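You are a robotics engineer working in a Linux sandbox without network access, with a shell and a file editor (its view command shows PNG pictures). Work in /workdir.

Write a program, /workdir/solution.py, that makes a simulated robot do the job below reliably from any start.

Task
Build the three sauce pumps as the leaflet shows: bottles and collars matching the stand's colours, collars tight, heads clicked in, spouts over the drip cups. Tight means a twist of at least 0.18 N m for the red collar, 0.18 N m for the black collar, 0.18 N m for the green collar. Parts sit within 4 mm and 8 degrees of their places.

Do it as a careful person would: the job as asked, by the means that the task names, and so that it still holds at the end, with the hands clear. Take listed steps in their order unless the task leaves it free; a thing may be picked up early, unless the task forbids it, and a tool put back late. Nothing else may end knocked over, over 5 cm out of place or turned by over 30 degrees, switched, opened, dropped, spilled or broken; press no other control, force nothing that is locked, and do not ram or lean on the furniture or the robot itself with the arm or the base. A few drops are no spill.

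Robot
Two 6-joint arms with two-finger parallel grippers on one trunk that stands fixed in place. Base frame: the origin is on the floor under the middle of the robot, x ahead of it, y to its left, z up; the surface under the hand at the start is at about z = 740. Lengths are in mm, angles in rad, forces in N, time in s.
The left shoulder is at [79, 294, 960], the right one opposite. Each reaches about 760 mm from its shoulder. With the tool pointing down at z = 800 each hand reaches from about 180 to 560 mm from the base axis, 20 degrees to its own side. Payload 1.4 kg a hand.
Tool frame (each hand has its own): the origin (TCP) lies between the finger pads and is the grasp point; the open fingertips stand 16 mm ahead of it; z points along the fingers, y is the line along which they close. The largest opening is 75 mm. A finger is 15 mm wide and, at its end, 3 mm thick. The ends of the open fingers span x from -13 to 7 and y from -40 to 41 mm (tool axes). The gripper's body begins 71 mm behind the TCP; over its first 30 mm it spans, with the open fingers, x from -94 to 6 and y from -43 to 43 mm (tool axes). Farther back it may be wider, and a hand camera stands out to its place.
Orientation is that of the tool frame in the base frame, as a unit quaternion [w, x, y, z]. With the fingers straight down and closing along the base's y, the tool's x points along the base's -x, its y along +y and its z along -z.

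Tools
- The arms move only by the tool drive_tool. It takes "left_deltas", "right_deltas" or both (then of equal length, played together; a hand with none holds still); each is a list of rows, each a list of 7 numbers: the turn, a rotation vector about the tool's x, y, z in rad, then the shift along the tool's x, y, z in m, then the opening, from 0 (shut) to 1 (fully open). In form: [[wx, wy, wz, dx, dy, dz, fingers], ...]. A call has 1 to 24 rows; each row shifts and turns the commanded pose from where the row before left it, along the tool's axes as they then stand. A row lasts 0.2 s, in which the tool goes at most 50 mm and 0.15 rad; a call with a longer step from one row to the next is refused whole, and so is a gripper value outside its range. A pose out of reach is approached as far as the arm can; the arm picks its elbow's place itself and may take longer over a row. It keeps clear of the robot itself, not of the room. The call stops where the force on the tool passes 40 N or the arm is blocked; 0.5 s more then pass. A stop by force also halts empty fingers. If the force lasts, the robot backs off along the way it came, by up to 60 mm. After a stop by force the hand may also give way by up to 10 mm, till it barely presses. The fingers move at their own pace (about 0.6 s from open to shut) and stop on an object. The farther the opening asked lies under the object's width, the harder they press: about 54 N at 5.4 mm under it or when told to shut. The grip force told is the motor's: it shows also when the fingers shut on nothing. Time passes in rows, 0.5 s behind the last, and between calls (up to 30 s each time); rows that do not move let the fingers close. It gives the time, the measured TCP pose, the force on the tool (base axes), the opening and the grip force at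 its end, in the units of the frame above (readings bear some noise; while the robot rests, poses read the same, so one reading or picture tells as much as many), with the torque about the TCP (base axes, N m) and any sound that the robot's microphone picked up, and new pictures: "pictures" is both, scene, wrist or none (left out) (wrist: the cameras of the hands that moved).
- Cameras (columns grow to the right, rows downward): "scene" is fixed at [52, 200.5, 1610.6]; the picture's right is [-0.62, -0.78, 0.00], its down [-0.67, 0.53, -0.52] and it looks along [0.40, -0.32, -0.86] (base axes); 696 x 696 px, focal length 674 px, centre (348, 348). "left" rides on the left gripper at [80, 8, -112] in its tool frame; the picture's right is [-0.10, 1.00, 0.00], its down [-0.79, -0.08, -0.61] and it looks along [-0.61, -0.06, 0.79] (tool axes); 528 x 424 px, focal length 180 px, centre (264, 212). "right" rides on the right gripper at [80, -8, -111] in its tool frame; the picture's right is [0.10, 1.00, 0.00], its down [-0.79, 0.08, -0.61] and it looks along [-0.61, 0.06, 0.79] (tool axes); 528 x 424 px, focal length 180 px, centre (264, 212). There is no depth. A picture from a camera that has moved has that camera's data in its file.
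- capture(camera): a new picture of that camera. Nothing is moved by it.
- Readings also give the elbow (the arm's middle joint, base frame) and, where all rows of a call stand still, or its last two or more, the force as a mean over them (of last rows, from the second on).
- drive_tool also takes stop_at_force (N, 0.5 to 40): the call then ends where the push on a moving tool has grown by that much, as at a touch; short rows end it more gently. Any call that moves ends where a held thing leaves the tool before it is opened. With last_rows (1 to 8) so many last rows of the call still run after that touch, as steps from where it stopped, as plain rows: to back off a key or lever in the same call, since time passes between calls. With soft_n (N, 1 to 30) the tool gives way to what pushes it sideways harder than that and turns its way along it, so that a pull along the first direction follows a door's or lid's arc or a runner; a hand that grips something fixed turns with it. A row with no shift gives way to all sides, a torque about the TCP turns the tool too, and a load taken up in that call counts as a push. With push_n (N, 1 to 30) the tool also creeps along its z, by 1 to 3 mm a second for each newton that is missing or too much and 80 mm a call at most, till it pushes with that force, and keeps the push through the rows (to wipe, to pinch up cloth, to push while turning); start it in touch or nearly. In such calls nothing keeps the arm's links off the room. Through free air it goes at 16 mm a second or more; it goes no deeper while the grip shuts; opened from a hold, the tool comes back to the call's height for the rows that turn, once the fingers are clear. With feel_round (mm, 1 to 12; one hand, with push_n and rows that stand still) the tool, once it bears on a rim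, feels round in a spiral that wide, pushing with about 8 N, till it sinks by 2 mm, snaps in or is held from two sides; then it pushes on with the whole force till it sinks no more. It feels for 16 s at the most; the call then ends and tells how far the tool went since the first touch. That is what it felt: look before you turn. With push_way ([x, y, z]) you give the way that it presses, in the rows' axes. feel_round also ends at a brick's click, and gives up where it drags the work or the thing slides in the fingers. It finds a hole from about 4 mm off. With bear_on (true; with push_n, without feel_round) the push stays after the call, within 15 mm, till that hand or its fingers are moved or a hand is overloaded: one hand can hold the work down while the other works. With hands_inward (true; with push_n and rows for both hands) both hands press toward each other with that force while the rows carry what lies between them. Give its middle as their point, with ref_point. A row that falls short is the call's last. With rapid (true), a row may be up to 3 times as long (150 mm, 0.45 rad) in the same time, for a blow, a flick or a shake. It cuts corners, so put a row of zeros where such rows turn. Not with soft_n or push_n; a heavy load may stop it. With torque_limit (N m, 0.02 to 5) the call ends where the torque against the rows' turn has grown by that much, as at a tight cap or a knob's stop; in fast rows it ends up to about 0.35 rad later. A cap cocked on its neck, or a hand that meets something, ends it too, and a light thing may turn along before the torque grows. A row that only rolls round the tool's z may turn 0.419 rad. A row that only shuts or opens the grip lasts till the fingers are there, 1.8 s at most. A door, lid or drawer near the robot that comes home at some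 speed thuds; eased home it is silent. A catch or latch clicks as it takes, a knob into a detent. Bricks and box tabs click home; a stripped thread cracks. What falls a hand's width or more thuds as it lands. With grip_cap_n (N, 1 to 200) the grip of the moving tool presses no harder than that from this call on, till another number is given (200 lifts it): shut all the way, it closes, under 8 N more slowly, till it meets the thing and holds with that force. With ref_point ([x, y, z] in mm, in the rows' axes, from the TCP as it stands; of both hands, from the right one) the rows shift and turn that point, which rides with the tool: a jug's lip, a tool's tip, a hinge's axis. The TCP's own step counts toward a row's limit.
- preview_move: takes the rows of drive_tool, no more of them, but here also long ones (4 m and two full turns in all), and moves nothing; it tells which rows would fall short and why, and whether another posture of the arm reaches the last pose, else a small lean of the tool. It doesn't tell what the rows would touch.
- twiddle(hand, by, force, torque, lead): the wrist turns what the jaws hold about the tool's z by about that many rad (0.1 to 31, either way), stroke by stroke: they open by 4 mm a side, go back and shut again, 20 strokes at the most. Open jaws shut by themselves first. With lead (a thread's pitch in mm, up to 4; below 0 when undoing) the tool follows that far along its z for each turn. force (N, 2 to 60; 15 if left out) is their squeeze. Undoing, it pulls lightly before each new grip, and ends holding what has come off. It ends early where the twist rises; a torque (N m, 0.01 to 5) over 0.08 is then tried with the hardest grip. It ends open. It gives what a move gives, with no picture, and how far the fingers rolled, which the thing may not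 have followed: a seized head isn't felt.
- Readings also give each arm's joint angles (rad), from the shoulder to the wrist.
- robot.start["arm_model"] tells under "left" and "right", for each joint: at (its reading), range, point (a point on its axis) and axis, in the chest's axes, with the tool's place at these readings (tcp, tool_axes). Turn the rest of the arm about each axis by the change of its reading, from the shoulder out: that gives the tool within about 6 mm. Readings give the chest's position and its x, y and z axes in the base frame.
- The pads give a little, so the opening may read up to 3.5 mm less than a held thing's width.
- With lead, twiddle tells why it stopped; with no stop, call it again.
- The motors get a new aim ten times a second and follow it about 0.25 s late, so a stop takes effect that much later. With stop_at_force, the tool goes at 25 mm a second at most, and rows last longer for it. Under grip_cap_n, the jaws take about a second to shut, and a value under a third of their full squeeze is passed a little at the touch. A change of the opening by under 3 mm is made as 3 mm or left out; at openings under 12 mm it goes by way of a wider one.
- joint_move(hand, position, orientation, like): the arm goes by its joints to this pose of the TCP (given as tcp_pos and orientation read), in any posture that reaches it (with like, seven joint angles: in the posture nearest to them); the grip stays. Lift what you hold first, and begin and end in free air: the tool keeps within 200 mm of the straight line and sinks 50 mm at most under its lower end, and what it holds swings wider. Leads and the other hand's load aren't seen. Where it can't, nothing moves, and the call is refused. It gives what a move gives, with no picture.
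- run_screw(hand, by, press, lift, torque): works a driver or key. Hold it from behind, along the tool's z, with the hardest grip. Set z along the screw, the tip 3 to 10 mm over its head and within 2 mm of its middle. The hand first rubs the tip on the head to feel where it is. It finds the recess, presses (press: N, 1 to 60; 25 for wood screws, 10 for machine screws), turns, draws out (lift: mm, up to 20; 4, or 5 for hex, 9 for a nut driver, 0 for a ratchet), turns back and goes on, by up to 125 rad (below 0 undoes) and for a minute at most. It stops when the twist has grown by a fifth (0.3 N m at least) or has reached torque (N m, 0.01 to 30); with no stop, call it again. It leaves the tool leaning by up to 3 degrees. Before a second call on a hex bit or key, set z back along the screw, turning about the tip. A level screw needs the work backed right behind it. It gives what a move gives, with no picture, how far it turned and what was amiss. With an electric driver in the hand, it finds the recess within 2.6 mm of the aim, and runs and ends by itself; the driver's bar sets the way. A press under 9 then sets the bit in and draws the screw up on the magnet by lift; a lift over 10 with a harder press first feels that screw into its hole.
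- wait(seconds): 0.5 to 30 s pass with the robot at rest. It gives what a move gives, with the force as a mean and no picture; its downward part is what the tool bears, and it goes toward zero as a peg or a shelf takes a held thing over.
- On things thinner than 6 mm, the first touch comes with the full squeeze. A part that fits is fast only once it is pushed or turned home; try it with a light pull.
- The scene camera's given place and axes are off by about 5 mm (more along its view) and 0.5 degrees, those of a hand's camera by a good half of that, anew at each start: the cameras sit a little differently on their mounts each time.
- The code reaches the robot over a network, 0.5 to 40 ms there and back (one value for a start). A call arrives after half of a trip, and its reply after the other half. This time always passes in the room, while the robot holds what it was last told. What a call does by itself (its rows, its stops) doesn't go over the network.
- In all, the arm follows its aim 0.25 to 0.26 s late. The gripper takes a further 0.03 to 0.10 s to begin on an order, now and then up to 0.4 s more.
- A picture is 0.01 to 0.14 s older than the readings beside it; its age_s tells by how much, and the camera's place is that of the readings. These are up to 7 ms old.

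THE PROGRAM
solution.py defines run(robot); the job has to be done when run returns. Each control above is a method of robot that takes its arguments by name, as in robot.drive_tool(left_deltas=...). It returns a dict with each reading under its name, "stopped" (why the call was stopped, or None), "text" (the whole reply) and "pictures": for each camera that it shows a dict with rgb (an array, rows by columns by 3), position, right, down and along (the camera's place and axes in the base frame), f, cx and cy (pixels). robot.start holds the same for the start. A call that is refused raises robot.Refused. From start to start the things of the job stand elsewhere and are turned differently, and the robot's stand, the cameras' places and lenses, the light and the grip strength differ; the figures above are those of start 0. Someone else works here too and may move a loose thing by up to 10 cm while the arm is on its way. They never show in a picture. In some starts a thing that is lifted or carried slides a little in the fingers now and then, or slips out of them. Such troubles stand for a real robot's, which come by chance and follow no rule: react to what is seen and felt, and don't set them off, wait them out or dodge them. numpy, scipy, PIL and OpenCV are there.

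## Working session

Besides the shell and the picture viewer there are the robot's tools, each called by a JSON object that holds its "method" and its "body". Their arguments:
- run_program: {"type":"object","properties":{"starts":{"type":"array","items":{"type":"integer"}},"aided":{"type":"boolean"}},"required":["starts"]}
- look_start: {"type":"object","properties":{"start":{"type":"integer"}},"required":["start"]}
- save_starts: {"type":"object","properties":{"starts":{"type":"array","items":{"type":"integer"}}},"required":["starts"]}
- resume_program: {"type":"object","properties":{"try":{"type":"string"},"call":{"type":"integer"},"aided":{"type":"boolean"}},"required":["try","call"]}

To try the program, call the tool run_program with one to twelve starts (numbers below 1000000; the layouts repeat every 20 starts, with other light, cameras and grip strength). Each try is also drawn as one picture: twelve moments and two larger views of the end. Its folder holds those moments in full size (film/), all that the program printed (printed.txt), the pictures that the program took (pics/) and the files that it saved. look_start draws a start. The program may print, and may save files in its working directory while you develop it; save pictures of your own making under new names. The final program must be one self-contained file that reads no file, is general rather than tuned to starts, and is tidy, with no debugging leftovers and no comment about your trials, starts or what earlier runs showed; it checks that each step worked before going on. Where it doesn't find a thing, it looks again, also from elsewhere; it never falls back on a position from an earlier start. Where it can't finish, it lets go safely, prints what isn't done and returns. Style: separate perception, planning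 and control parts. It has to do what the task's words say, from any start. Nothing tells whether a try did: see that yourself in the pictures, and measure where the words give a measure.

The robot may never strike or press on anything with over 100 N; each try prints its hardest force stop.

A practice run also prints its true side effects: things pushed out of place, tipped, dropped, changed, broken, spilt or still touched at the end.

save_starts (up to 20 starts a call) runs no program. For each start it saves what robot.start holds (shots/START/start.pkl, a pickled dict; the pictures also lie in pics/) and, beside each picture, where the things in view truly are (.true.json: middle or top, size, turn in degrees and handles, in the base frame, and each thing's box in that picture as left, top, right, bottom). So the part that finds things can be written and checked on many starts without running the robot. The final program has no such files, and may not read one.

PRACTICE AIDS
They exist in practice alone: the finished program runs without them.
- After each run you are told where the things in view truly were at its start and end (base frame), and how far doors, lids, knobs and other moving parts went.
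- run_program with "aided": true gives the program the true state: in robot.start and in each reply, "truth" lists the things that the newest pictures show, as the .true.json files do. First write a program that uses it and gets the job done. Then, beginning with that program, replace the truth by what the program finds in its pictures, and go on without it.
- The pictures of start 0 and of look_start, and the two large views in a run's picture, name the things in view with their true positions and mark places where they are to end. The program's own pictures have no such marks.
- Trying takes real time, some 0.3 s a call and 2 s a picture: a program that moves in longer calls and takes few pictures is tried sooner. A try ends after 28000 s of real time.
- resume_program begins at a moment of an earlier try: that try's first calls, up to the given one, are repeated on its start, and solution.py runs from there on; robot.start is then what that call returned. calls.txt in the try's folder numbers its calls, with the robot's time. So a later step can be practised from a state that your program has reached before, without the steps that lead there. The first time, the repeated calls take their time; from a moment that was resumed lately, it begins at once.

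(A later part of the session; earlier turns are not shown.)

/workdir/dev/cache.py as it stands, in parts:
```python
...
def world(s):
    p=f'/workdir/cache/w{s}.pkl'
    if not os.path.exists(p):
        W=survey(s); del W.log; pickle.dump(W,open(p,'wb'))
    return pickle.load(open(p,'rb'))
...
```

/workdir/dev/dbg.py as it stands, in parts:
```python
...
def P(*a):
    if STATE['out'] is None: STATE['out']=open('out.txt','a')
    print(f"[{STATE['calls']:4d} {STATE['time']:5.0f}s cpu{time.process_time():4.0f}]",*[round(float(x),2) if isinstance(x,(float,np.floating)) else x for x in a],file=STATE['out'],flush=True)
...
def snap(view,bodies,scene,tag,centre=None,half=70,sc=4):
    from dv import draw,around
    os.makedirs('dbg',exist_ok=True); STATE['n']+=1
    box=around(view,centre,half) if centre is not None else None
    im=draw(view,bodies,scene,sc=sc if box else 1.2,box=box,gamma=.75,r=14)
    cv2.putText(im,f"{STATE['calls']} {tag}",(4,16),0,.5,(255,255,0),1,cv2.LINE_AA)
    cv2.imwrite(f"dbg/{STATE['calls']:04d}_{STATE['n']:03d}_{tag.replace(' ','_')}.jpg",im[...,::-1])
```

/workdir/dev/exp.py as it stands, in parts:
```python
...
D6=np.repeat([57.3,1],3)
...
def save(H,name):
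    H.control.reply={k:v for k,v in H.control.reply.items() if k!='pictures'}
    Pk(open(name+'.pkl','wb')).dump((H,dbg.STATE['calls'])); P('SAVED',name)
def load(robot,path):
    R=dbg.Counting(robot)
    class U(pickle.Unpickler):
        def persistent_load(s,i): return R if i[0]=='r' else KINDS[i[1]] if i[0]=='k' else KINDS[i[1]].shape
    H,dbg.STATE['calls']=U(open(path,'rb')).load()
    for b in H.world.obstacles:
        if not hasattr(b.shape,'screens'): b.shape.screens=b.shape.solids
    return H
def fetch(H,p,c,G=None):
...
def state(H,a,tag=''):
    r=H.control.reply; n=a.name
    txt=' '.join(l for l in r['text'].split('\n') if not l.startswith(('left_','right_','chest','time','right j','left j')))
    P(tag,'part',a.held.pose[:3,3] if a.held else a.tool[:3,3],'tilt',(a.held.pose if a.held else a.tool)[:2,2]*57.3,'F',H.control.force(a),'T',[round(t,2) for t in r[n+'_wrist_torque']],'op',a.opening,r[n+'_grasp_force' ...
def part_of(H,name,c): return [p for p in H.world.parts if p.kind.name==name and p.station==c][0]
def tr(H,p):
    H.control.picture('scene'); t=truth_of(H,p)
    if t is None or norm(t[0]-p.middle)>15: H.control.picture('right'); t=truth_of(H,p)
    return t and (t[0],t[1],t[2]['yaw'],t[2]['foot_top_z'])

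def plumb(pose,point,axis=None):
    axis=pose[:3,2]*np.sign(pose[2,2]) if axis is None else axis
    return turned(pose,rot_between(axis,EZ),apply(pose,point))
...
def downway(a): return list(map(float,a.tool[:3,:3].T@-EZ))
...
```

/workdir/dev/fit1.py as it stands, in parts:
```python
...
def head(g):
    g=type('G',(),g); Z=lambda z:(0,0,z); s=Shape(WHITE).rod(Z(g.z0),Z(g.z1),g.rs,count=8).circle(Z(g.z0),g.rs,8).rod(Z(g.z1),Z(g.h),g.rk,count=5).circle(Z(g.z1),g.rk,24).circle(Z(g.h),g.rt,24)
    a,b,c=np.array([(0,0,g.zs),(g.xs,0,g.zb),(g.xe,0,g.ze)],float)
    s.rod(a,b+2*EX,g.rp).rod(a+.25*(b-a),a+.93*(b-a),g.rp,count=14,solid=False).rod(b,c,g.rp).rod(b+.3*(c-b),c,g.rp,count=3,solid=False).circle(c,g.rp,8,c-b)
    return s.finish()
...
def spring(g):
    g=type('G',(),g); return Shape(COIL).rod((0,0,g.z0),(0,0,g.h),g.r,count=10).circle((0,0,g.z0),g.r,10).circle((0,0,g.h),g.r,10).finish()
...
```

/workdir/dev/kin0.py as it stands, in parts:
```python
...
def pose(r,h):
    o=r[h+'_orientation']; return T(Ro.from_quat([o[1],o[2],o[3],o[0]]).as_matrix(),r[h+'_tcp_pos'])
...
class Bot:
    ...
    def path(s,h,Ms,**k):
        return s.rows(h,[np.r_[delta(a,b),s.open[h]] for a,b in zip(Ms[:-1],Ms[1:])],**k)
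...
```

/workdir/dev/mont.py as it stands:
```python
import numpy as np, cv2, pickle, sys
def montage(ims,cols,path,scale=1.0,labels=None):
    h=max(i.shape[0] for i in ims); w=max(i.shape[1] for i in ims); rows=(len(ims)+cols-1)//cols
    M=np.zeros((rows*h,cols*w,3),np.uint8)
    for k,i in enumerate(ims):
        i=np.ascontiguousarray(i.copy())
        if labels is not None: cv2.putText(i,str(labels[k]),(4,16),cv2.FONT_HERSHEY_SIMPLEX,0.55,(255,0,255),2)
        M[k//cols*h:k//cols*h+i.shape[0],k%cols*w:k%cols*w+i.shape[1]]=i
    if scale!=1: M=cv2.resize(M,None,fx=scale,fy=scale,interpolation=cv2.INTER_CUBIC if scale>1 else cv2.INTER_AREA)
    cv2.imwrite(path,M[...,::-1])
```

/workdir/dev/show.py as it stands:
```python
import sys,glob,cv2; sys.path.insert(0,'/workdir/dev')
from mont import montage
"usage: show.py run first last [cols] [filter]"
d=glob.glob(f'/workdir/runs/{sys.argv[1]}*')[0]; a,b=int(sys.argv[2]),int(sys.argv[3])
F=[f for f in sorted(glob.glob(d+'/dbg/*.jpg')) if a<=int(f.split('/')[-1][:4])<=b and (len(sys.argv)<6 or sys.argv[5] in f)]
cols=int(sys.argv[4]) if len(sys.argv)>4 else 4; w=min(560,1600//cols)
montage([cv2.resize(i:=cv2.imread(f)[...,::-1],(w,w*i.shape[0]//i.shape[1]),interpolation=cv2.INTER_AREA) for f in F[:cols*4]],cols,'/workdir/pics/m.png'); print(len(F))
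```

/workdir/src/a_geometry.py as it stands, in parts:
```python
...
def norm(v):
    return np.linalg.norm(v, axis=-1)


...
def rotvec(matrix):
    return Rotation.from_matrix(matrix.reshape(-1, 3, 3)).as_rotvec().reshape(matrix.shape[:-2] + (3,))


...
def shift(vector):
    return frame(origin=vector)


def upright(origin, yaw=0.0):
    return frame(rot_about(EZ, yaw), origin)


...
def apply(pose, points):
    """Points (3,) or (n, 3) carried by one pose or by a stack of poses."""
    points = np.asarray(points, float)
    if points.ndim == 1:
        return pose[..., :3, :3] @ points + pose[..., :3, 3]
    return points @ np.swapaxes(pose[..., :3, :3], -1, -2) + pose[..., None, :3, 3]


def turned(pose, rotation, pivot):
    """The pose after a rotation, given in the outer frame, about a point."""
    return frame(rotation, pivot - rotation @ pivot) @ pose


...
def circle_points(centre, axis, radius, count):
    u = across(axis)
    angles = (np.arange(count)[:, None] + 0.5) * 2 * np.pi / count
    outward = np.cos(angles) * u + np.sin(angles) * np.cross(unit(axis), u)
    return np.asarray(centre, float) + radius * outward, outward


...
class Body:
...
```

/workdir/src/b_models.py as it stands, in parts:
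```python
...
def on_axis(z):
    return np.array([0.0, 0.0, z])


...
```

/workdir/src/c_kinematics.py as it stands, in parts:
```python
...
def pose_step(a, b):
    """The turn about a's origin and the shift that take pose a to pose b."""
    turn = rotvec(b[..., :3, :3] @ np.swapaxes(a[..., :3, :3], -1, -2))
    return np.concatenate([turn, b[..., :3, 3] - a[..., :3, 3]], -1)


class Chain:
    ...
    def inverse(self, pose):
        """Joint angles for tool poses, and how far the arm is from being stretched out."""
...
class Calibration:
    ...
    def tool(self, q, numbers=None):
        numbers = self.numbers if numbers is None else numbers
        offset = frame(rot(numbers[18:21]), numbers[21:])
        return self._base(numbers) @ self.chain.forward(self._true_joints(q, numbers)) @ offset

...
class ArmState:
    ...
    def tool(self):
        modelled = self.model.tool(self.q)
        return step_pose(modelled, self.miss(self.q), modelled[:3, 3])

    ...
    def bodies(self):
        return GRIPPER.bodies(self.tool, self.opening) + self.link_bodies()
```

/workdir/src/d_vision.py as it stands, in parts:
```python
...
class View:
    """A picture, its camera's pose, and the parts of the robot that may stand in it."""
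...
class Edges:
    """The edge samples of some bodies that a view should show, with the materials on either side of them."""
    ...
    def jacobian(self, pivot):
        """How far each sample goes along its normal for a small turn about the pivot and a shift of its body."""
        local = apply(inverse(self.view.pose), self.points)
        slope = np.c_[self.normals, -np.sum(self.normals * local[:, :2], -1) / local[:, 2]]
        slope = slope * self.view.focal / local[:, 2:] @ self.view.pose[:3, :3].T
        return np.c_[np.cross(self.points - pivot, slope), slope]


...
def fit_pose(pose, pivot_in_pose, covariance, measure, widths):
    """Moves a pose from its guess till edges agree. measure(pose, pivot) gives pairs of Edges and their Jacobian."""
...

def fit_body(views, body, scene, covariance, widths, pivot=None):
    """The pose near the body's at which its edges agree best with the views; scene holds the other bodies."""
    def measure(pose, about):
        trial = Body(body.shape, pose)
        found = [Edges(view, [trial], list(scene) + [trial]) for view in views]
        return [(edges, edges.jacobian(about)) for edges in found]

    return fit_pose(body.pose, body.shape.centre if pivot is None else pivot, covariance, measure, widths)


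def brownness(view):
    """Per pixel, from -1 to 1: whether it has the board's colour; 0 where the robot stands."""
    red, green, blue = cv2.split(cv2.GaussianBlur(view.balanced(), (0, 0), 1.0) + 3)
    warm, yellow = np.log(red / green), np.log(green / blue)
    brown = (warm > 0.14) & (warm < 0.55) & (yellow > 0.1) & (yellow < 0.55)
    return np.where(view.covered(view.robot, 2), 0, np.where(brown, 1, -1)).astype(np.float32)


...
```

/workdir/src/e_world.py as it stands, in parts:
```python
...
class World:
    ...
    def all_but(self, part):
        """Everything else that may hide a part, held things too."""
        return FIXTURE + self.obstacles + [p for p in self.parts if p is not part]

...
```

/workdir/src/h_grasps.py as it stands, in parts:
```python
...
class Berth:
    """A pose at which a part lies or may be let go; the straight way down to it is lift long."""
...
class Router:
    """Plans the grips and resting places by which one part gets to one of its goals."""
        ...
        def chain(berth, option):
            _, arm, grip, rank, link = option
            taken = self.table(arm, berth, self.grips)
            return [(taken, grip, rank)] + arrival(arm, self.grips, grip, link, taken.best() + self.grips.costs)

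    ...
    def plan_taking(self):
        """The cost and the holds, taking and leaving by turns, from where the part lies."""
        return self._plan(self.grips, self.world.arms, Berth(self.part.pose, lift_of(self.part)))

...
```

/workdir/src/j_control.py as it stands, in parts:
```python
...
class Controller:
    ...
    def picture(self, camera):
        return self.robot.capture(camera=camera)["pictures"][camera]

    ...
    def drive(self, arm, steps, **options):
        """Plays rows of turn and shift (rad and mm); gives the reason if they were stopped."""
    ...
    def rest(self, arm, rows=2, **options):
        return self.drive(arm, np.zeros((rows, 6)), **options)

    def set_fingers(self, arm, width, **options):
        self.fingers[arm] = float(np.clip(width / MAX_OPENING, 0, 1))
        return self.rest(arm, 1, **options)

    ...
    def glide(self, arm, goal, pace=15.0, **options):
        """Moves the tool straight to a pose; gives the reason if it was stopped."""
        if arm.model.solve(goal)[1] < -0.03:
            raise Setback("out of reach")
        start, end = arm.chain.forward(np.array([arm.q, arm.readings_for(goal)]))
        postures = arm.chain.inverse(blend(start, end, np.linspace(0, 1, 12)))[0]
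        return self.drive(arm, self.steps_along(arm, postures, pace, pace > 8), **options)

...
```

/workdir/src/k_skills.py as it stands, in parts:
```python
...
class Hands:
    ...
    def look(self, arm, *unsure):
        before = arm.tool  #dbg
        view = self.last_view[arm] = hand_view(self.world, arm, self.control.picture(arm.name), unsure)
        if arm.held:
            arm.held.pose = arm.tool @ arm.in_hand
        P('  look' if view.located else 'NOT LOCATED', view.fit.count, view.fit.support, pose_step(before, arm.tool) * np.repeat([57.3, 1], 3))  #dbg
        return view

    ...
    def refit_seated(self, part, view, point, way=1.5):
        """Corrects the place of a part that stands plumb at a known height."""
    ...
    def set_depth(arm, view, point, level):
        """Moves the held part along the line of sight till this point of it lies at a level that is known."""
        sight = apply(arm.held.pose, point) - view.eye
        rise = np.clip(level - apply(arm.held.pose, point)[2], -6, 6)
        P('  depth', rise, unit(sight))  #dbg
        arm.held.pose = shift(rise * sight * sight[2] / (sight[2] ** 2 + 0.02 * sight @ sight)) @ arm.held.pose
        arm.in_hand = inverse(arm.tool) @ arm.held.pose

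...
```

View /workdir/pics/m.png

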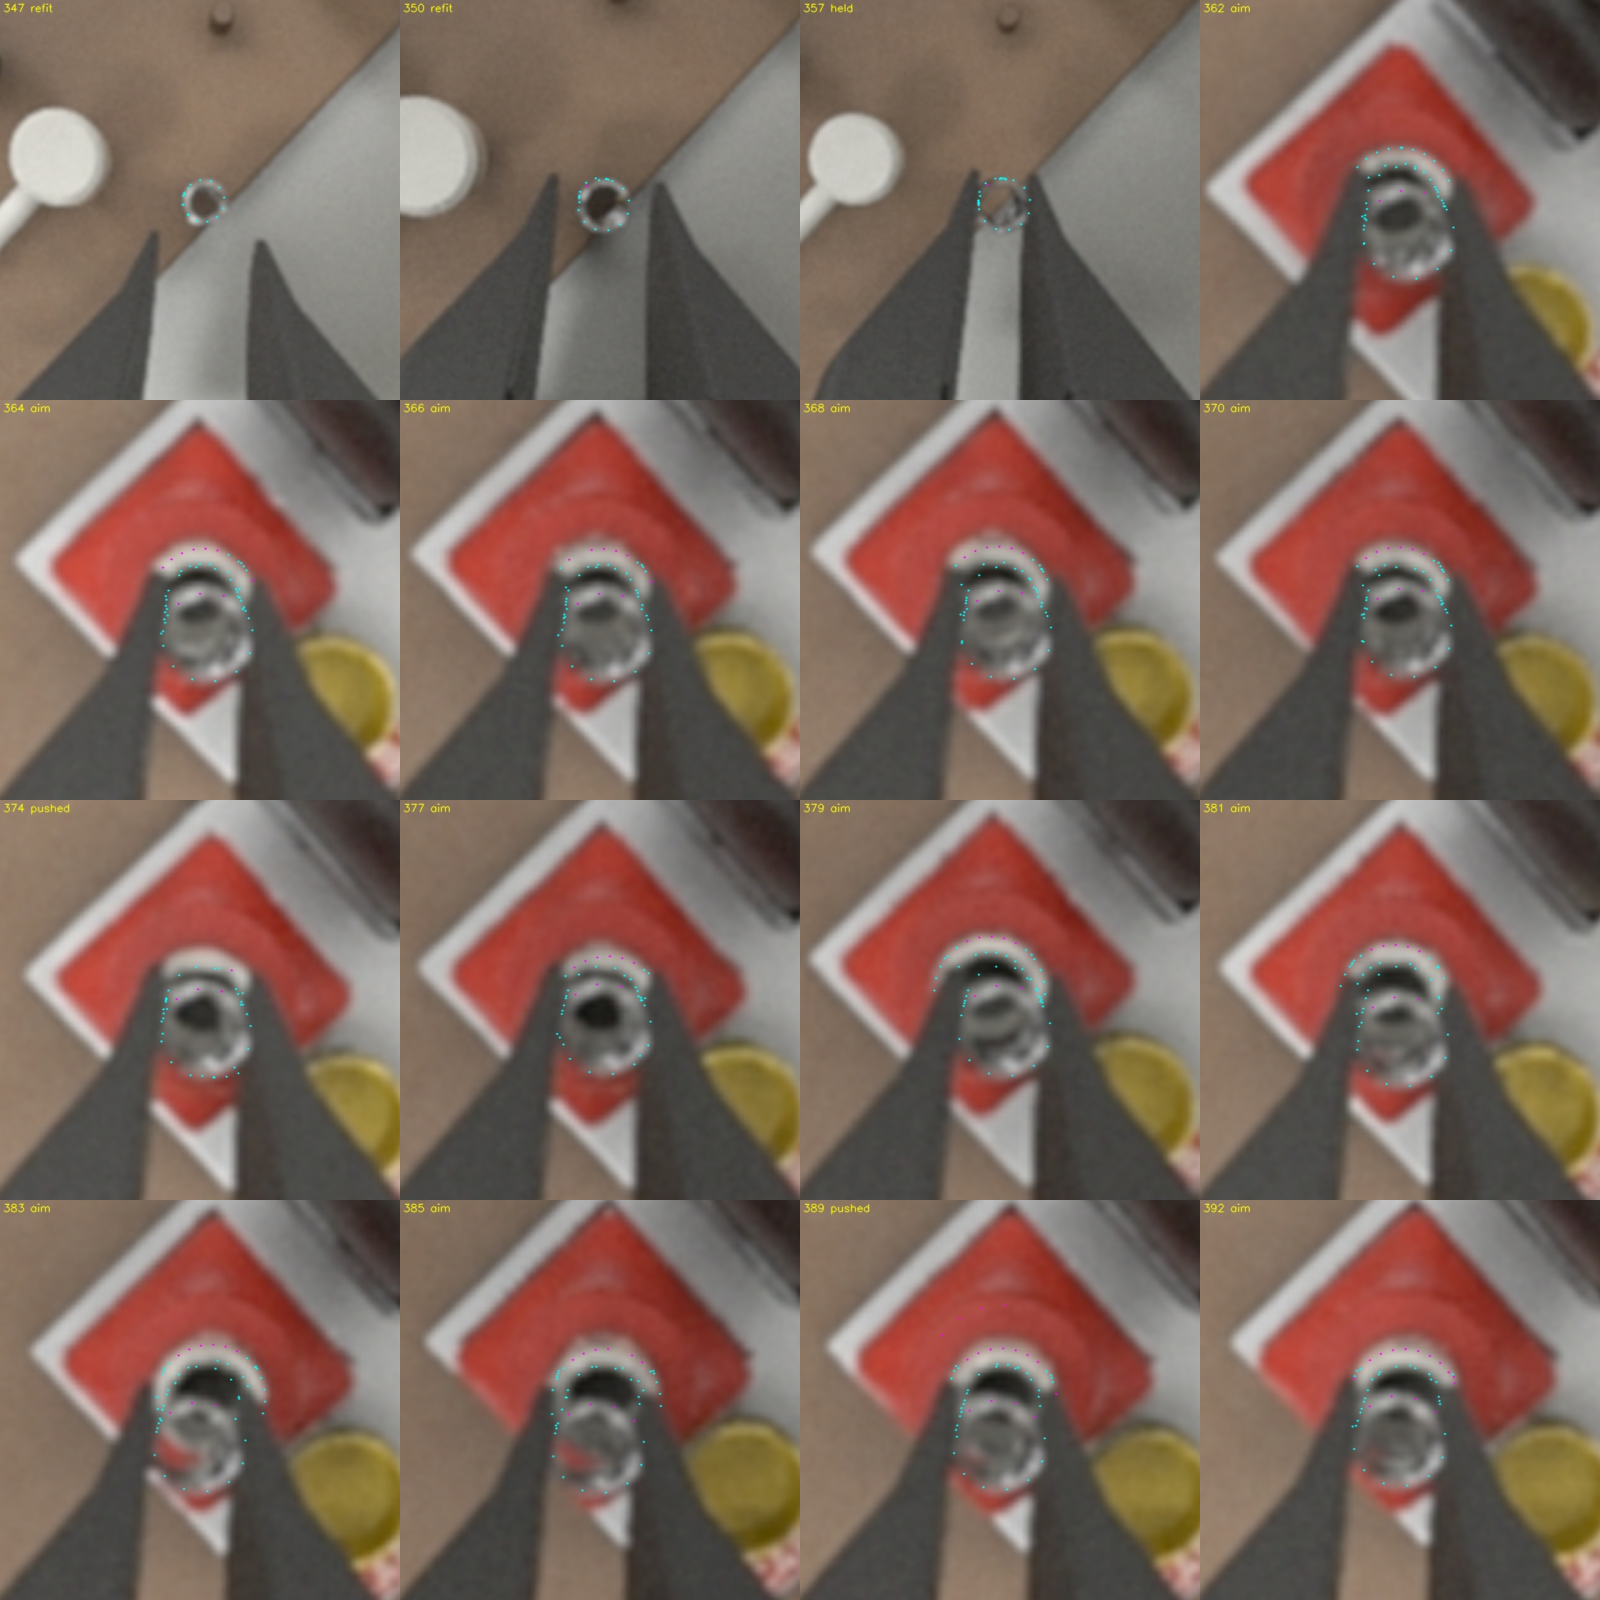

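```bash
cd /workdir
cat > solution.py <<'E'
import sys; sys.path[:0]=['/workdir/src','/workdir/dev']
from exp import *
def run(robot):
    np.set_printoptions(precision=2)
    H=load(robot,'/workdir/runs/026_start0/spring.pkl'); C=H.control; a,h,s=H.saved; F=a.chain.forward
    C.glide(a,shift(15*EZ)@a.tool)
    cmd=F(a.q); base=cmd.copy(); rng=np.random.default_rng(1)
    def to(poses,**o):
        nonlocal cmd
        poses=np.array([cmd,*poses]); L=inverse(poses[:-1])@poses[1:]; C.drive(a,np.c_[rotvec(L[:,:3,:3]),L[:,:3,3]],**o); cmd=poses[-1]
    def err(): return pose_step(cmd,F(a.q))*D6,(a.q-a.chain.inverse(cmd)[0])*1000
    q0=a.chain.inverse(base)[0]; up=a.chain.inverse(shift(8*EZ)@base)[0]-q0; P('up',up*1000)
    for name,r in (('plain',0*up),('up',up),('all',np.where(up<0,-1,1)*np.maximum(np.abs(up),[.008,.008,.01,.02,.02,.02]))):
        E=[]
        for k in range(7):
            goal=shift(np.r_[rng.uniform(-1,1,2),0])@base; q=a.chain.inverse(goal)[0]
            to([F(q+r),F(q+r),F(q+r*.66),F(q+r*.33),goal]); e=err(); E.append(e[0]); P(name,*e)
        P('STD',np.std(E[1:],0))
    for k in range(6): to([shift(-2*EZ)@cmd]); P('down',*err())
    for k in range(3): 
        b=F(a.q); C.rest(a,2,push_n=3,push_way=downway(a)); P('push',pose_step(b,F(a.q))*D6)
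        if k<2: C.glide(a,shift(10*EZ)@a.tool)
E
```

```text
(no output)
```

{"method": "resume_program", "body": {"try": "026_start0", "call": 360, "aided": true}}

```text
start 0: the program ran to its end; ended at 414 s after 33 calls; force stops 0; side effects: pu spring2 is still touched; picture: runs/027_start0/film.png
truly, at the start (base frame, mm): red bottle middle [504.0, 114.0, 802.0], turned 72.0 degrees; pump tube middle [582.0, -368.0, 765.0], turned 13.0 degrees; spring middle [673.0, -444.0, 758.0], turned 175.0 degrees; drip cup middle [320.0, -197.0, 756.0], turned 167.0 degrees; black bottle middle [608.0, 36.0, 802.0], turned 72.0 degrees; pump tube middle [410.0, -356.0, 762.0], turned -51.0 degrees; spring middle [672.0, -324.0, 747.0], turned -90.0 degrees; drip cup middle [469.0, 10.0, 760.0], turned 178.0 degrees; green bottle middle [610.0, 115.0, 802.0], turned -90.0 degrees; pump tube middle [615.0, -500.0, 816.0], turned -90.0 degrees; spring middle [471.0, -542.0, 768.0], turned -133.0 degrees; drip cup middle [365.0, 26.0, 760.0], turned -90.0 degrees; red collar middle [359.0, 131.0, 758.0], turned -92.0 degrees; pump head middle [377.0, -428.0, 760.0], turned -178.0 degrees; black collar middle [301.0, -17.0, 748.0], turned 26.0 degrees; pump head middle [383.0, -271.0, 760.0], turned 85.0 degrees
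truly, at the end (base frame, mm): red bottle middle [545.0, -110.0, 810.0], turned -2.0 degrees; pump tube middle [584.0, -368.0, 765.0], turned 13.0 degrees; spring middle [673.0, -444.0, 758.0], turned 175.0 degrees; drip cup middle [319.0, -197.0, 756.0], turned 167.0 degrees; black bottle middle [545.0, -190.0, 810.0], turned 89.0 degrees; pump tube middle [545.0, -110.0, 828.0], turned 53.0 degrees; spring middle [672.0, -324.0, 747.0], turned -90.0 degrees; drip cup middle [479.0, -110.0, 768.0], turned 8.0 degrees; green bottle middle [545.0, -269.0, 810.0], turned -90.0 degrees; pump tube middle [545.0, -269.0, 828.0], turned -21.0 degrees; spring middle [548.0, -107.0, 929.0], turned 139.0 degrees; drip cup middle [365.0, 26.0, 760.0], turned -90.0 degrees; red collar middle [545.0, -110.0, 858.0], turned 46.0 degrees; pump head middle [377.0, -428.0, 760.0], turned -178.0 degrees; black collar middle [301.0, -17.0, 748.0], turned 26.0 degrees; pump head middle [383.0, -271.0, 760.0], turned 85.0 degrees
```

```bash
cd /workdir; cat runs/027_start0/out.txt | cut -c1-200
```

```text
[ 361   373s cpu   1] up [  0.     5.5  -41.78  36.28   0.     0.  ]
[ 362   374s cpu   1] plain [-0.01  0.03  0.02  0.18 -0.5   0.4 ] [-1.1  -0.78 -0.32  0.84 -0.4  -1.68]
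[ 363   376s cpu   1] plain [-0.26  0.37  0.06 -0.39 -0.9  -1.5 ] [-1.1   1.97  1.25  3.4  -0.65 -2.45]
[ 364   378s cpu   1] plain [-0.3   0.36 -0.05 -0.82 -1.15 -1.7 ] [-0.74  1.24  3.54  3.52  0.29  0.14]
[ 365   379s cpu   1] plain [-0.07  0.12 -0.09 -0.75 -0.72 -0.5 ] [-0.22 -2.17  5.35  0.2  -0.07  1.6 ]
[ 366   381s cpu   1] plain [-0.23  0.26 -0.1  -0.3  -0.86 -1.5 ] [-0.86  3.39 -0.82  4.01  0.47  0.96]
[ 367   382s cpu   1] plain [-0.07  0.08  0.02 -0.21 -0.08  0.3 ] [ 0.14  0.64 -2.54  3.54  0.05 -0.31]
[ 368   384s cpu   1] plain [-0.21  0.27  0.08 -0.46 -0.28 -0.5 ] [ 0.07  2.23 -2.78  5.78 -0.16 -1.51]
[ 368   384s cpu   1] STD [0.09 0.11 0.07 0.23 0.37 0.72]
[ 369   385s cpu   1] up [-0.33  0.41 -0.02 -0.31 -1.11 -2.2 ] [-1.37  3.93  0.57  3.87 -0.   -1.33]
[ 370   387s cpu   1] up [-0.28  0.39 -0.01  0.03 -0.91 -1.2 ] [-1.6   6.08 -7.43  8.93 -0.58 -1.51]
[ 371   388s cpu   1] up [-0.29  0.36 -0.05 -0.31 -1.12 -1.1 ] [-1.4   3.93 -3.72  7.57  0.02 -0.58]
[ 372   390s cpu   1] up [-0.36  0.44  0.04 -1.2  -1.06 -1.  ] [-0.21  0.46  1.92  6.93  0.07 -1.11]
[ 373   391s cpu   1] up [-0.42  0.55  0.12 -1.27 -0.56 -2.  ] [ 0.56  2.95  1.    7.19 -0.35 -1.76]
[ 374   393s cpu   1] up [-0.25  0.3  -0.11 -0.12 -1.45 -0.1 ] [-2.08  3.54 -6.82  9.97  0.16 -0.32]
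[ 375   394s cpu   1] up [-0.35  0.42  0.01 -0.88 -0.55 -2.3 ] [0.3  3.72 1.36 4.53 0.44 0.15]
[ 375   394s cpu   1] STD [0.06 0.08 0.07 0.52 0.32 0.72]
[ 376   396s cpu   1] all [-0.29  0.17  0.08 -0.32 -1.34 -0.1 ] [-1.36 -2.42  5.12  0.83  1.63 -3.53]
[ 377   397s cpu   1] all [-0.52  0.03 -0.03 -0.23 -0.53 -0.7 ] [ 1.09  3.73 -1.25  3.77  7.12  0.6 ]
[ 378   399s cpu   1] all [-0.5   0.1  -0.05 -0.75 -1.75 -0.9 ] [-0.53 -2.87 10.71 -1.52  5.71 -0.76]
[ 379   400s cpu   1] all [-0.61  0.25 -0.1  -0.43 -1.33 -1.3 ] [-0.18  5.36 -2.9   7.91  6.02  0.84]
[ 380   402s cpu   1] all [-0.32  0.04 -0.02 -0.38 -1.46 -0.8 ] [-0.95 -3.44 10.82 -4.18  3.83 -1.38]
[ 381   403s cpu   1] all [-0.41  0.15 -0.06 -0.62 -0.92 -0.9 ] [0.25 1.47 2.03 3.39 4.13 0.82]
[ 382   405s cpu   1] all [-0.34  0.1  -0.03 -1.28 -0.81 -1.2 ] [ 1.2  -3.77 12.69 -3.23  3.9   1.26]
[ 382   405s cpu   1] STD [0.1  0.07 0.03 0.34 0.42 0.21]
[ 383   406s cpu   1] down [-0.43  0.17 -0.04 -1.08 -1.81 -1.3 ] [-0.59 -4.53 14.43 -3.28  4.06 -0.7 ]
[ 384   406s cpu   1] down [-0.29 -0.04 -0.03 -0.18 -1.51  0.5 ] [-1.17 -3.81  6.77 -1.38  4.25 -1.66]
[ 385   407s cpu   1] down [-0.29 -0.    0.01 -0.08 -1.11  0.1 ] [-0.75 -1.69  4.29 -0.49  3.87 -1.84]
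[ 386   408s cpu   1] down [-0.32  0.03  0.02 -0.08 -1.01  0.6 ] [-0.58 -0.43 -0.02  3.24  3.94 -1.79]
[ 387   408s cpu   1] down [-0.43  0.17  0.02 -0.48 -1.21 -0.7 ] [-0.42  0.2   3.54  2.3   3.87 -1.64]
[ 388   409s cpu   1] down [-0.44  0.2   0.05 -0.68 -1.11 -1.  ] [-0.05 -0.24  5.41  1.3   3.79 -1.72]
[ 389   410s cpu   1] push [ 0.18 -0.25 -0.06  1.3   0.3  -3.5 ]
[ 391   412s cpu   1] push [-0.16  0.27 -0.   -0.4  -0.2  -4.2 ]
[ 393   414s cpu   1] push [-0.04  0.07 -0.01  0.3   0.2  -3.5 ]
```

```bash
cd /workdir
python - <<'E'
import re
p='/workdir/src/d_vision.py'; s=open(p).read()
old=s[s.index('def fit_body('):s.index('def brownness')]
new='''def fit_body(views, body, scene, covariance, widths, pivot=None, along=()):
    """The pose near the body's at which its edges agree best with the views.

    scene holds the other bodies, and along those that move as one with it.
    """
    def measure(pose, about):
        trials = [Body(b.shape, pose @ inverse(body.pose) @ b.pose) for b in (body, *along)]
        found = [Edges(view, trials, list(scene) + trials) for view in views]
        return [(edges, edges.jacobian(about)) for edges in found]

    return fit_pose(body.pose, body.shape.centre if pivot is None else pivot, covariance, measure, widths)


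'''
open(p,'w').write(s.replace(old,new))
E
cat >> dev/exp.py <<'E'

def quick(H,a):
    return View(H.control.picture(a.name),a.tool@a.mount,GRIPPER.bodies(inverse(a.mount),a.opening)[:3])
def track(H,v,stack,mouth,way=1.5):
    t=stack[0]; scene=[b for b in H.world.all_but(None) if b not in stack]
    fit=fit_body([v],t,scene,np.diag(np.square([.002,.002,.02,way,way,.05])),(2.5,1.2,.7,.6),mouth,stack[1:]); M=fit.pose@inverse(t.pose)
    P('  track',apply(fit.pose,mouth)-apply(t.pose,mouth),fit.count,fit.support)
    for b in stack: b.pose=M@b.pose
def insert(H,a,tip,stack,mouth,tol=.35,push=3):
    C=H.control; p=a.held; target=stack[0]; m=lambda:apply(target.pose,mouth)
    over=lambda off:shift(m()+off-apply(p.pose,tip))@plumb(p.pose,tip)@inverse(a.in_hand)
    best=[]
    for off in circle_points(10*EZ,EZ,28,8)[0]:
        T=over(off); v=H.last_view[a]; v.pose=T@a.mount
        best.append((len(Edges(v,[target],[target,Body(p.shape,T@a.in_hand)]+stack[1:])),off))
    P([b[0] for b in best]); C.glide(a,over(max(best,key=lambda b:b[0])[1])); v=H.look(a)
    for b in stack[::-1]: H.refit_seated(b,v,mouth if b is target else b.shape.centre,2.5)
    snap(v,[p,*stack],H.world.all_but(None),'sight',m(),60,5)
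    for attempt in range(8):
        for k in range(8):
            C.glide(a,over(3*EZ if attempt==0 else 2*EZ))
            if k==0 or norm((m()-apply(p.pose,tip))[:2])<tol:
                v=quick(H,a); track(H,v,stack,mouth)
            miss=m()-apply(p.pose,tip); P('MISS',miss)
            if norm(miss[:2])<tol and abs(miss[2]+2.5)<1.5: break
        snap(v,[p,*stack],H.world.all_but(None),'aim',m(),40,7)
        C.rest(a,7,push_n=push,push_way=downway(a)); state(H,a,'pushed'); P(tr(H,p),tr(H,target))
        miss=m()-apply(p.pose,tip); P('PUSHED',miss)
        if miss[2]>5.5: return True
        v=quick(H,a); track(H,v,stack,mouth); H.set_depth(a,v,tip,m()[2]-.5); P('contact miss',m()-apply(p.pose,tip)); snap(v,[p,*stack],H.world.all_but(None),'contact',m(),40,7)
        C.glide(a,shift(2*EZ)@a.tool)
E
cat > solution.py <<'E'
import sys; sys.path[:0]=['/workdir/src','/workdir/dev']
from exp import *
def run(robot):
    H=load(robot,'/workdir/runs/026_start0/spring.pkl'); C=H.control; a,h,s=H.saved
    a.in_hand=turned(a.in_hand,rot(-.7*DEG*EY),apply(a.in_hand,a.site)); s.pose=a.tool@a.in_hand; P(s.pose[:3,2]*57.3,tr(H,s))
    stack=[part_of(H,n,'red') for n in('tube','collar','bottle')]
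    P(insert(H,a,on_axis(0 if s.pose[2,2]>0 else SPRING_HEIGHT),stack,on_axis(TUBE_HEIGHT)))
    for k in range(2): C.rest(a,3,push_n=3,push_way=downway(a)); state(H,a,'more')
    C.set_fingers(a,22); C.rest(a); a.held=None; P(tr(H,s)); C.glide(a,shift(h.hand_way)@a.tool); P(tr(H,s)); snap(H.look(a),[],[],'in',apply(stack[0].pose,on_axis(119)),40,7)
    s.station='red'; s.pose=stack[0].pose@shift(70*EZ); save(H,'sprung')
E
```

```text
(no output)
```

{"method": "resume_program", "body": {"try": "026_start0", "call": 360, "aided": true}}

```text
start 0: the program ran to its end; ended at 387 s after 25 calls; force stops 0; side effects: none; picture: runs/028_start0/film.png
truly, at the start (base frame, mm): red bottle middle [504.0, 114.0, 802.0], turned 72.0 degrees; pump tube middle [582.0, -368.0, 765.0], turned 13.0 degrees; spring middle [673.0, -444.0, 758.0], turned 175.0 degrees; drip cup middle [320.0, -197.0, 756.0], turned 167.0 degrees; black bottle middle [608.0, 36.0, 802.0], turned 72.0 degrees; pump tube middle [410.0, -356.0, 762.0], turned -51.0 degrees; spring middle [672.0, -324.0, 747.0], turned -90.0 degrees; drip cup middle [469.0, 10.0, 760.0], turned 178.0 degrees; green bottle middle [610.0, 115.0, 802.0], turned -90.0 degrees; pump tube middle [615.0, -500.0, 816.0], turned -90.0 degrees; spring middle [471.0, -542.0, 768.0], turned -133.0 degrees; drip cup middle [365.0, 26.0, 760.0], turned -90.0 degrees; red collar middle [359.0, 131.0, 758.0], turned -92.0 degrees; pump head middle [377.0, -428.0, 760.0], turned -178.0 degrees; black collar middle [301.0, -17.0, 748.0], turned 26.0 degrees; pump head middle [383.0, -271.0, 760.0], turned 85.0 degrees
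truly, at the end (base frame, mm): red bottle middle [546.0, -110.0, 810.0], turned 0.0 degrees; pump tube middle [584.0, -368.0, 765.0], turned 13.0 degrees; spring middle [673.0, -444.0, 758.0], turned 175.0 degrees; drip cup middle [319.0, -197.0, 756.0], turned 167.0 degrees; black bottle middle [545.0, -190.0, 810.0], turned 89.0 degrees; pump tube middle [546.0, -110.0, 828.0], turned 56.0 degrees; spring middle [672.0, -324.0, 747.0], turned -90.0 degrees; drip cup middle [479.0, -110.0, 768.0], turned 8.0 degrees; green bottle middle [545.0, -269.0, 810.0], turned -90.0 degrees; pump tube middle [545.0, -269.0, 828.0], turned -21.0 degrees; spring middle [546.0, -111.0, 882.0], turned 134.0 degrees; drip cup middle [365.0, 26.0, 760.0], turned -90.0 degrees; red collar middle [546.0, -110.0, 858.0], turned 48.0 degrees; pump head middle [377.0, -428.0, 760.0], turned -178.0 degrees; black collar middle [301.0, -17.0, 748.0], turned 26.0 degrees; pump head middle [383.0, -271.0, 760.0], turned 85.0 degrees
```

```bash
cd /workdir; cat runs/028_start0/out.txt | cut -c1-200;  python dev/show.py 028 0 999 4
```

```text
[ 361     0s cpu   1] [-0.7  1.4 57.3] (array([ 56.,  83., 169.]), 1, 139.0, [900.0, 937.0])
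[ 361     0s cpu   1] [49, 52, 50, 40, 25, 22, 34, 52]
[ 363   373s cpu   1]   look 376 0.74 [-0.   0.1 -0.   0.5 -0.2 -0. ]
[ 363   373s cpu   1]   seated red bottle [-1.3  0.  -0. ] 28 0.71
[ 363   373s cpu   1]   seated red collar [0.  0.6 0. ] 17 0.58
[ 363   373s cpu   1]   seated tube [ 0.7 -0.4  0. ] 43 0.68
[ 365   374s cpu   1]   track [ 0.9 -2.1 -0. ] 55 0.52
[ 365   374s cpu   1] MISS [-0.3 -3.1 -3.9]
[ 367   375s cpu   1]   track [ 0.7 -0.2 -0. ] 56 0.59
[ 367   375s cpu   1] MISS [ 1.  -0.1 -2.6]
[ 368   376s cpu   1] MISS [ 0.4 -0.  -3.1]
[ 369   377s cpu   1] MISS [ 0.4  0.1 -3.1]
[ 370   378s cpu   1] MISS [-0.4 -0.4 -4.1]
[ 371   378s cpu   1] MISS [ 0.1 -0.3 -2.8]
[ 372   379s cpu   1] MISS [ 0.7  0.5 -2.4]
[ 374   380s cpu   1]   track [ 0.3  1.3 -0. ] 54 0.58
[ 374   380s cpu   1] MISS [ 0.4  1.  -1.5]
[ 375   382s cpu   1] pushed part [ 58.6  77.9 123.7] tilt [-0.3  0. ] F [1.7 1.7 1.7] T [-0.03, 0.08, 0.02] op 12.7 26.1 
[ 377   382s cpu   1] (array([ 57.,  81., 144.]), 2, 140.0, [876.0, 912.0]) (array([56., 80., 78.]), 0, 55.0, [768.0, 888.0])
[ 377   382s cpu   1] PUSHED [-0.8  0.7 14.3]
[ 377   382s cpu   1] True
[ 378   383s cpu   1] more part [ 59.7  77.9 115.9] tilt [-0.3  0. ] F [-0.5  0.1  2.1] T [-0.03, 0.07, -0.03] op 12.7 25.8 
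[ 379   384s cpu   1] more part [ 60.3  76.  114.8] tilt [-0.6  0.6] F [0.  0.6 4. ] T [0.0, 0.16, 0.01] op 12.7 25.6 
[ 382   386s cpu   1] (array([ 56.,  78., 133.]), 1, 135.0, [864.0, 901.0])
[ 384   387s cpu   1] (array([ 56.,  79., 132.]), 0, 134.0, [864.0, 900.0])
[ 385   387s cpu   1]   look 385 0.71 [ 0.1  0.1  0.2 -0.7  1.2 -0.2]
[ 385   387s cpu   1] SAVED sprung
3
```

View /workdir/pics/m.png

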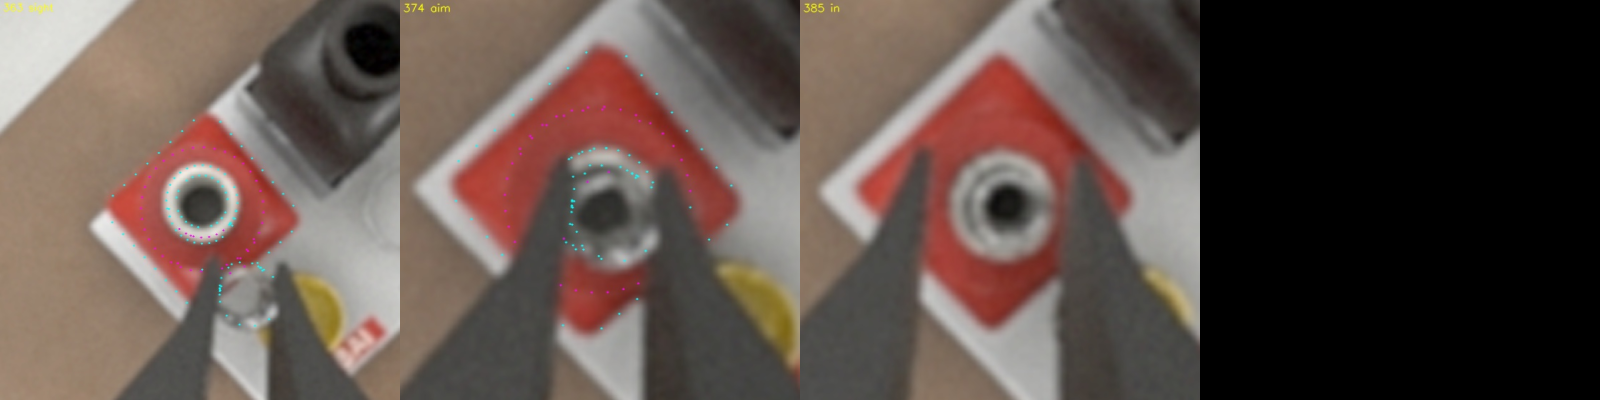

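```bash
cd /workdir
cat > solution.py <<'E'
import sys; sys.path[:0]=['/workdir/src','/workdir/dev']
from exp import *
def run(robot):
    H=load(robot,'/workdir/runs/028_start0/sprung.pkl'); C=H.control
    stack=[part_of(H,n,'red') for n in('spring','tube','collar','bottle')]; stack[0].pose=upright((*stack[1].pose[:2,3],114))
    G=[Berth(upright((POCKET_X,80,138),np.pi+a),28,abs(a)*.6,True) for a in np.arange(-8,9)*15*DEG]
    ps=[p for p in H.world.parts if p.kind.name=='head']; p=min(ps,key=lambda p:Router(H.world,p,G,H.random).plan_taking()[0])
    a,h,V=fetch(H,p,'red',G); H.saved=(a,h,p); save(H,'head'); P(p.pose[:3,2]*57.3,tr(H,p))
    P(insert(H,a,on_axis(0),stack,on_axis(36))); save(H,'headin')
    for n in (3,3,6,6,10,10,15,15,20,25):
        C.rest(a,4,push_n=n,push_way=downway(a)); state(H,a,f'push {n}'); P(tr(H,p),tr(H,stack[0]))
E
```

```text
(no output)
```

{"method": "resume_program", "body": {"try": "028_start0", "call": 385, "aided": true}}

```text
start 0: the program ran to its end; ended at 438 s after 71 calls; force stops 0; side effects: pu head2 is still touched; picture: runs/029_start0/film.png
truly, at the start (base frame, mm): red bottle middle [504.0, 114.0, 802.0], turned 72.0 degrees; pump tube middle [582.0, -368.0, 765.0], turned 13.0 degrees; spring middle [673.0, -444.0, 758.0], turned 175.0 degrees; drip cup middle [320.0, -197.0, 756.0], turned 167.0 degrees; black bottle middle [608.0, 36.0, 802.0], turned 72.0 degrees; pump tube middle [410.0, -356.0, 762.0], turned -51.0 degrees; spring middle [672.0, -324.0, 747.0], turned -90.0 degrees; drip cup middle [469.0, 10.0, 760.0], turned 178.0 degrees; green bottle middle [610.0, 115.0, 802.0], turned -90.0 degrees; pump tube middle [615.0, -500.0, 816.0], turned -90.0 degrees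; spring middle [471.0, -542.0, 768.0], turned -133.0 degrees; drip cup middle [365.0, 26.0, 760.0], turned -90.0 degrees; red collar middle [359.0, 131.0, 758.0], turned -92.0 degrees; pump head middle [377.0, -428.0, 760.0], turned -178.0 degrees; black collar middle [301.0, -17.0, 748.0], turned 26.0 degrees; pump head middle [383.0, -271.0, 760.0], turned 85.0 degrees
truly, at the end (base frame, mm): red bottle middle [536.0, -112.0, 811.0], turned -2.0 degrees; pump tube middle [566.0, -370.0, 765.0], turned 12.0 degrees; drip cup middle [305.0, -193.0, 756.0], turned 166.0 degrees; black bottle middle [531.0, -192.0, 810.0], turned 87.0 degrees; pump tube middle [537.0, -112.0, 829.0], turned 54.0 degrees; drip cup middle [468.0, -110.0, 768.0], turned 6.0 degrees; green bottle middle [528.0, -271.0, 810.0], turned -92.0 degrees; pump tube middle [528.0, -271.0, 828.0], turned -23.0 degrees; spring middle [540.0, -113.0, 883.0], turned 131.0 degrees; drip cup middle [359.0, 30.0, 760.0], turned -92.0 degrees; red collar middle [539.0, -112.0, 860.0], turned 46.0 degrees; pump head middle [355.0, -424.0, 760.0], turned -180.0 degrees; black collar middle [301.0, -17.0, 748.0], turned 26.0 degrees; pump head middle [366.0, -268.0, 760.0], turned 83.0 degrees; green collar middle [427.0, 138.0, 758.0], turned -92.0 degrees; pump head middle [534.0, -109.0, 893.0], turned -85.0 degrees
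```

```bash
cd /workdir; cat runs/029_start0/out.txt | cut -c1-230;  python dev/show.py 029 0 999 4
```

```text
[ 385     0s cpu  10] PLAN head red 1.99 r(-42,-311,39 w28 tilt30) r(54,78,177 w28 tilt30)
[ 388   402s cpu  10]   look 322 0.49 [ 0.   0.1 -0.1 -0.5 -0.1  0.1]
[ 389   402s cpu  10]   refit head [-0.6 -2.3 -0.6 -0.3 -0.4 -0.3] 117 0.77
[ 392   404s cpu  10]   look 333 0.49 [-0.  -0.1 -0.1 -0.5 -0.6  0.5]
[ 392   404s cpu  10]   refit head [-0.4  0.2  0.7 -0.2 -0.3  0.5] 62 0.53
[ 392   404s cpu  10] at grip None [-0.3  0.7  0.6 -0.8  1.3 -2.7]
[ 395   407s cpu  10] shut 26.7 28.0 43.1
[ 396   407s cpu  10]   look 299 0.47 [-0.  -0.   0.  -0.   0.6  0.1]
[ 396   407s cpu  10]   in hand head [-0.1 -1.  -0.7  0.4  0.1  0.3] 62 0.52
[ 396   407s cpu  10]   depth 0.36 [ 0.6  0.7 -0.4]
[ 398   409s cpu  11] NOT LOCATED 342 0.18 [0. 0. 0. 0. 0. 0.]
[ 398   409s cpu  11]   in hand head [-0.1  1.2  0.3 -0.1  0.1 -0.1] 66 0.28
[ 398   409s cpu  11] lifted None 26.7
[ 398   409s cpu  11] LEAVE 0.57 r(55,79,176 w28 tilt30)
[ 400   413s cpu  11] NOT LOCATED 478 0.32 [0. 0. 0. 0. 0. 0.]
[ 400   413s cpu  11]   in hand head [-0.1 -5.8 -0.6  0.7  0.2  0.5] 66 0.35
[ 400   413s cpu  11] SAVED head
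[ 402   413s cpu  11] [-3.7 -3.5 57.1] (array([-124.,  -78.,   10.]), 90, 83.0, [740.0, 780.0])
[ 402   413s cpu  11] [20, 20, 19, 11, 18, 19, 19, 20]
[ 404   415s cpu  11] NOT LOCATED 478 0.3 [0. 0. 0. 0. 0. 0.]
[ 404   415s cpu  12]   seated red bottle [-0.6  3.9  0. ] 33 0.19
[ 404   415s cpu  12]   seated red collar [-0.   2.6  0. ] 25 0.08
[ 404   415s cpu  12]   seated tube [-2.6  2.4 -0. ] 32 0.16
[ 404   415s cpu  12]   seated spring [ 0.2 -0.5 -0. ] 14 0.03
[ 406   416s cpu  12]   track [-0.7  0.4 -0. ] 100 0.05
[ 406   416s cpu  12] MISS [-1.3  0.5 -3.2]
[ 407   417s cpu  12] MISS [ 0.7  1.  -1.5]
[ 408   418s cpu  12] MISS [-0.7 -0.6 -4.6]
[ 409   419s cpu  12] MISS [-0.4 -0.2 -2.3]
[ 410   420s cpu  12] MISS [-0.8  0.4 -3.1]
[ 411   420s cpu  12] MISS [ 1.2  0.2 -2. ]
[ 412   421s cpu  12] MISS [-0.5 -0.4 -4.5]
[ 413   422s cpu  12] MISS [ 1.5 -0.2 -1.9]
[ 414   424s cpu  12] pushed part [ 56.8  79.1 138.6] tilt [ 0.2 -0. ] F [3.5 1.2 1.5] T [0.0, 0.02, 0.0] op 26.7 42.3 
[ 417   424s cpu  12] (array([-124.,  -78.,   10.]), 90, 83.0, [740.0, 780.0]) (array([ 44.,  77., 132.]), 0, 132.0, [864.0, 900.0])
[ 417   424s cpu  12] PUSHED [ 0.1  0.  11.4]
[ 417   424s cpu  12] True
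[ 417   424s cpu  12] SAVED headin
[ 418   425s cpu  12] push 3 part [ 58.   79.3 137.6] tilt [-0.1 -0.1] F [1.  0.2 3. ] T [0.0, 0.07, 0.02] op 26.7 42.6 
[ 421   425s cpu  12] (array([-124.,  -78.,   10.]), 90, 83.0, [740.0, 780.0]) (array([ 45.,  77., 132.]), 0, 132.0, [864.0, 900.0])
[ 422   426s cpu  12] push 3 part [ 58.1  79.2 137.1] tilt [-0.2 -0.1] F [-2.4 -1.   3. ] T [-0.01, -0.02, 0.04] op 26.7 42.7 
[ 425   426s cpu  12] (array([-124.,  -78.,   10.]), 90, 83.0, [740.0, 780.0]) (array([ 44.,  77., 132.]), 0, 132.0, [864.0, 900.0])
[ 426   428s cpu  12] push 6 part [ 59.2  79.5 124. ] tilt [-0.1 -0.1] F [0.6 0.1 1.8] T [-0.02, 0.0, -0.03] op 26.7 42.7 
[ 429   428s cpu  12] (array([-124.,  -78.,   10.]), 90, 83.0, [740.0, 780.0]) (array([ 44.,  77., 132.]), 0, 132.0, [864.0, 900.0])
[ 430   429s cpu  12] push 6 part [ 62.9  81.  123.2] tilt [-1.  -0.4] F [3.9 1.2 6.6] T [-0.05, 0.1, 0.0] op 26.7 42.8 
[ 433   429s cpu  12] (array([-124.,  -78.,   10.]), 90, 83.0, [740.0, 780.0]) (array([ 47.,  78., 132.]), 4, 132.0, [864.0, 901.0])
[ 434   431s cpu  12] push 10 part [ 63.5  81.4 121.9] tilt [-1.3 -0.6] F [ 1.9  0.7 10.6] T [-0.2, 0.32, -0.01] op 26.7 43.0 
[ 437   431s cpu  12] (array([-124.,  -78.,   10.]), 90, 83.0, [740.0, 780.0]) (array([ 47.,  78., 132.]), 5, 132.0, [864.0, 901.0])
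[ 438   432s cpu  12] push 10 part [ 63.5  81.4 121.9] tilt [-1.3 -0.6] F [ 1.6  0.6 11.9] T [-0.16, 0.33, -0.05] op 26.7 43.0 
[ 441   432s cpu  12] (array([-124.,  -78.,   10.]), 90, 83.0, [740.0, 780.0]) (array([ 47.,  78., 132.]), 5, 132.0, [864.0, 901.0])
[ 442   433s cpu  12] push 15 part [ 64.1  81.6 120.9] tilt [-1.4 -0.8] F [-2.7 -1.4 13.8] T [-0.19, 0.41, 0.0] op 26.7 42.9 
[ 445   433s cpu  12] (array([-124.,  -78.,   10.]), 90, 83.0, [740.0, 780.0]) (array([ 47.,  78., 133.]), 5, 131.0, [864.0, 901.0])
[ 446   435s cpu  12] push 15 part [ 64.6  82.7 120.9] tilt [-1.7 -1. ] F [-2.4 -1.4 15.8] T [-0.16, 0.32, -0.01] op 26.7 43.2 
[ 449   435s cpu  12] (array([-124.,  -78.,   10.]), 90, 83.0, [740.0, 780.0]) (array([ 47.,  78., 133.]), 6, 131.0, [864.0, 902.0])
[ 450   436s cpu  12] push 20 part [ 67.2  83.5 119.5] tilt [-2.2 -1.3] F [-3.1 -1.8 19.9] T [-0.23, 0.57, -0.01] op 26.7 42.1 
[ 453   436s cpu  12] (array([-124.,  -78.,   10.]), 90, 83.0, [740.0, 780.0]) (array([ 48.,  79., 133.]), 7, 131.0, [864.0, 902.0])
[ 454   438s cpu  12] push 25 part [ 75.4  86.8 111.2] tilt [-3.6 -1.9] F [-3.  -1.7 18. ] T [-0.06, 0.37, -0.02] op 26.7 42.4 
[ 456   438s cpu  12] (array([ 44.,  81., 143.]), 11, -85.0, [863.0, 922.0]) (array([ 50.,  77., 133.]), 3, 131.0, [865.0, 902.0])
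5
```

```bash
cd /workdir; grep -n "^39[4-9]\|^400" runs/029_start0/replies.txt | cut -c1-300; grep -n "^ *39[5-9]" runs/029_start0/calls.txt | cut -c1-600; python - <<'E'
import sys; sys.path[:0]=['/workdir/src','/workdir/dev']
from exp import *
class R: start={}
H=load(R,'/workdir/runs/029_start0/head.pkl'); a,h,p=H.saved; print(h.part_way,h.hand_way)
E
```

```text
6:394 drive_tool {} | right joints allow a turn about the tool's z of: [3.491, -0.524]
7:395 drive_tool {} | right joints allow a turn about the tool's z of: [3.491, -0.524]
8:397 drive_tool {} | right joints allow a turn about the tool's z of: [3.665, -0.524]
9:399 drive_tool {} | right joints allow a turn about the tool's z of: [2.443, -1.571]
395:395 406.9 s drive_tool
396:396 406.9 s capture
397:397 408.7 s drive_tool
398:398 408.7 s capture
399:399 413.4 s drive_tool
[ 0.  0. 28.] [-14.4 -14.2  34.5]
```

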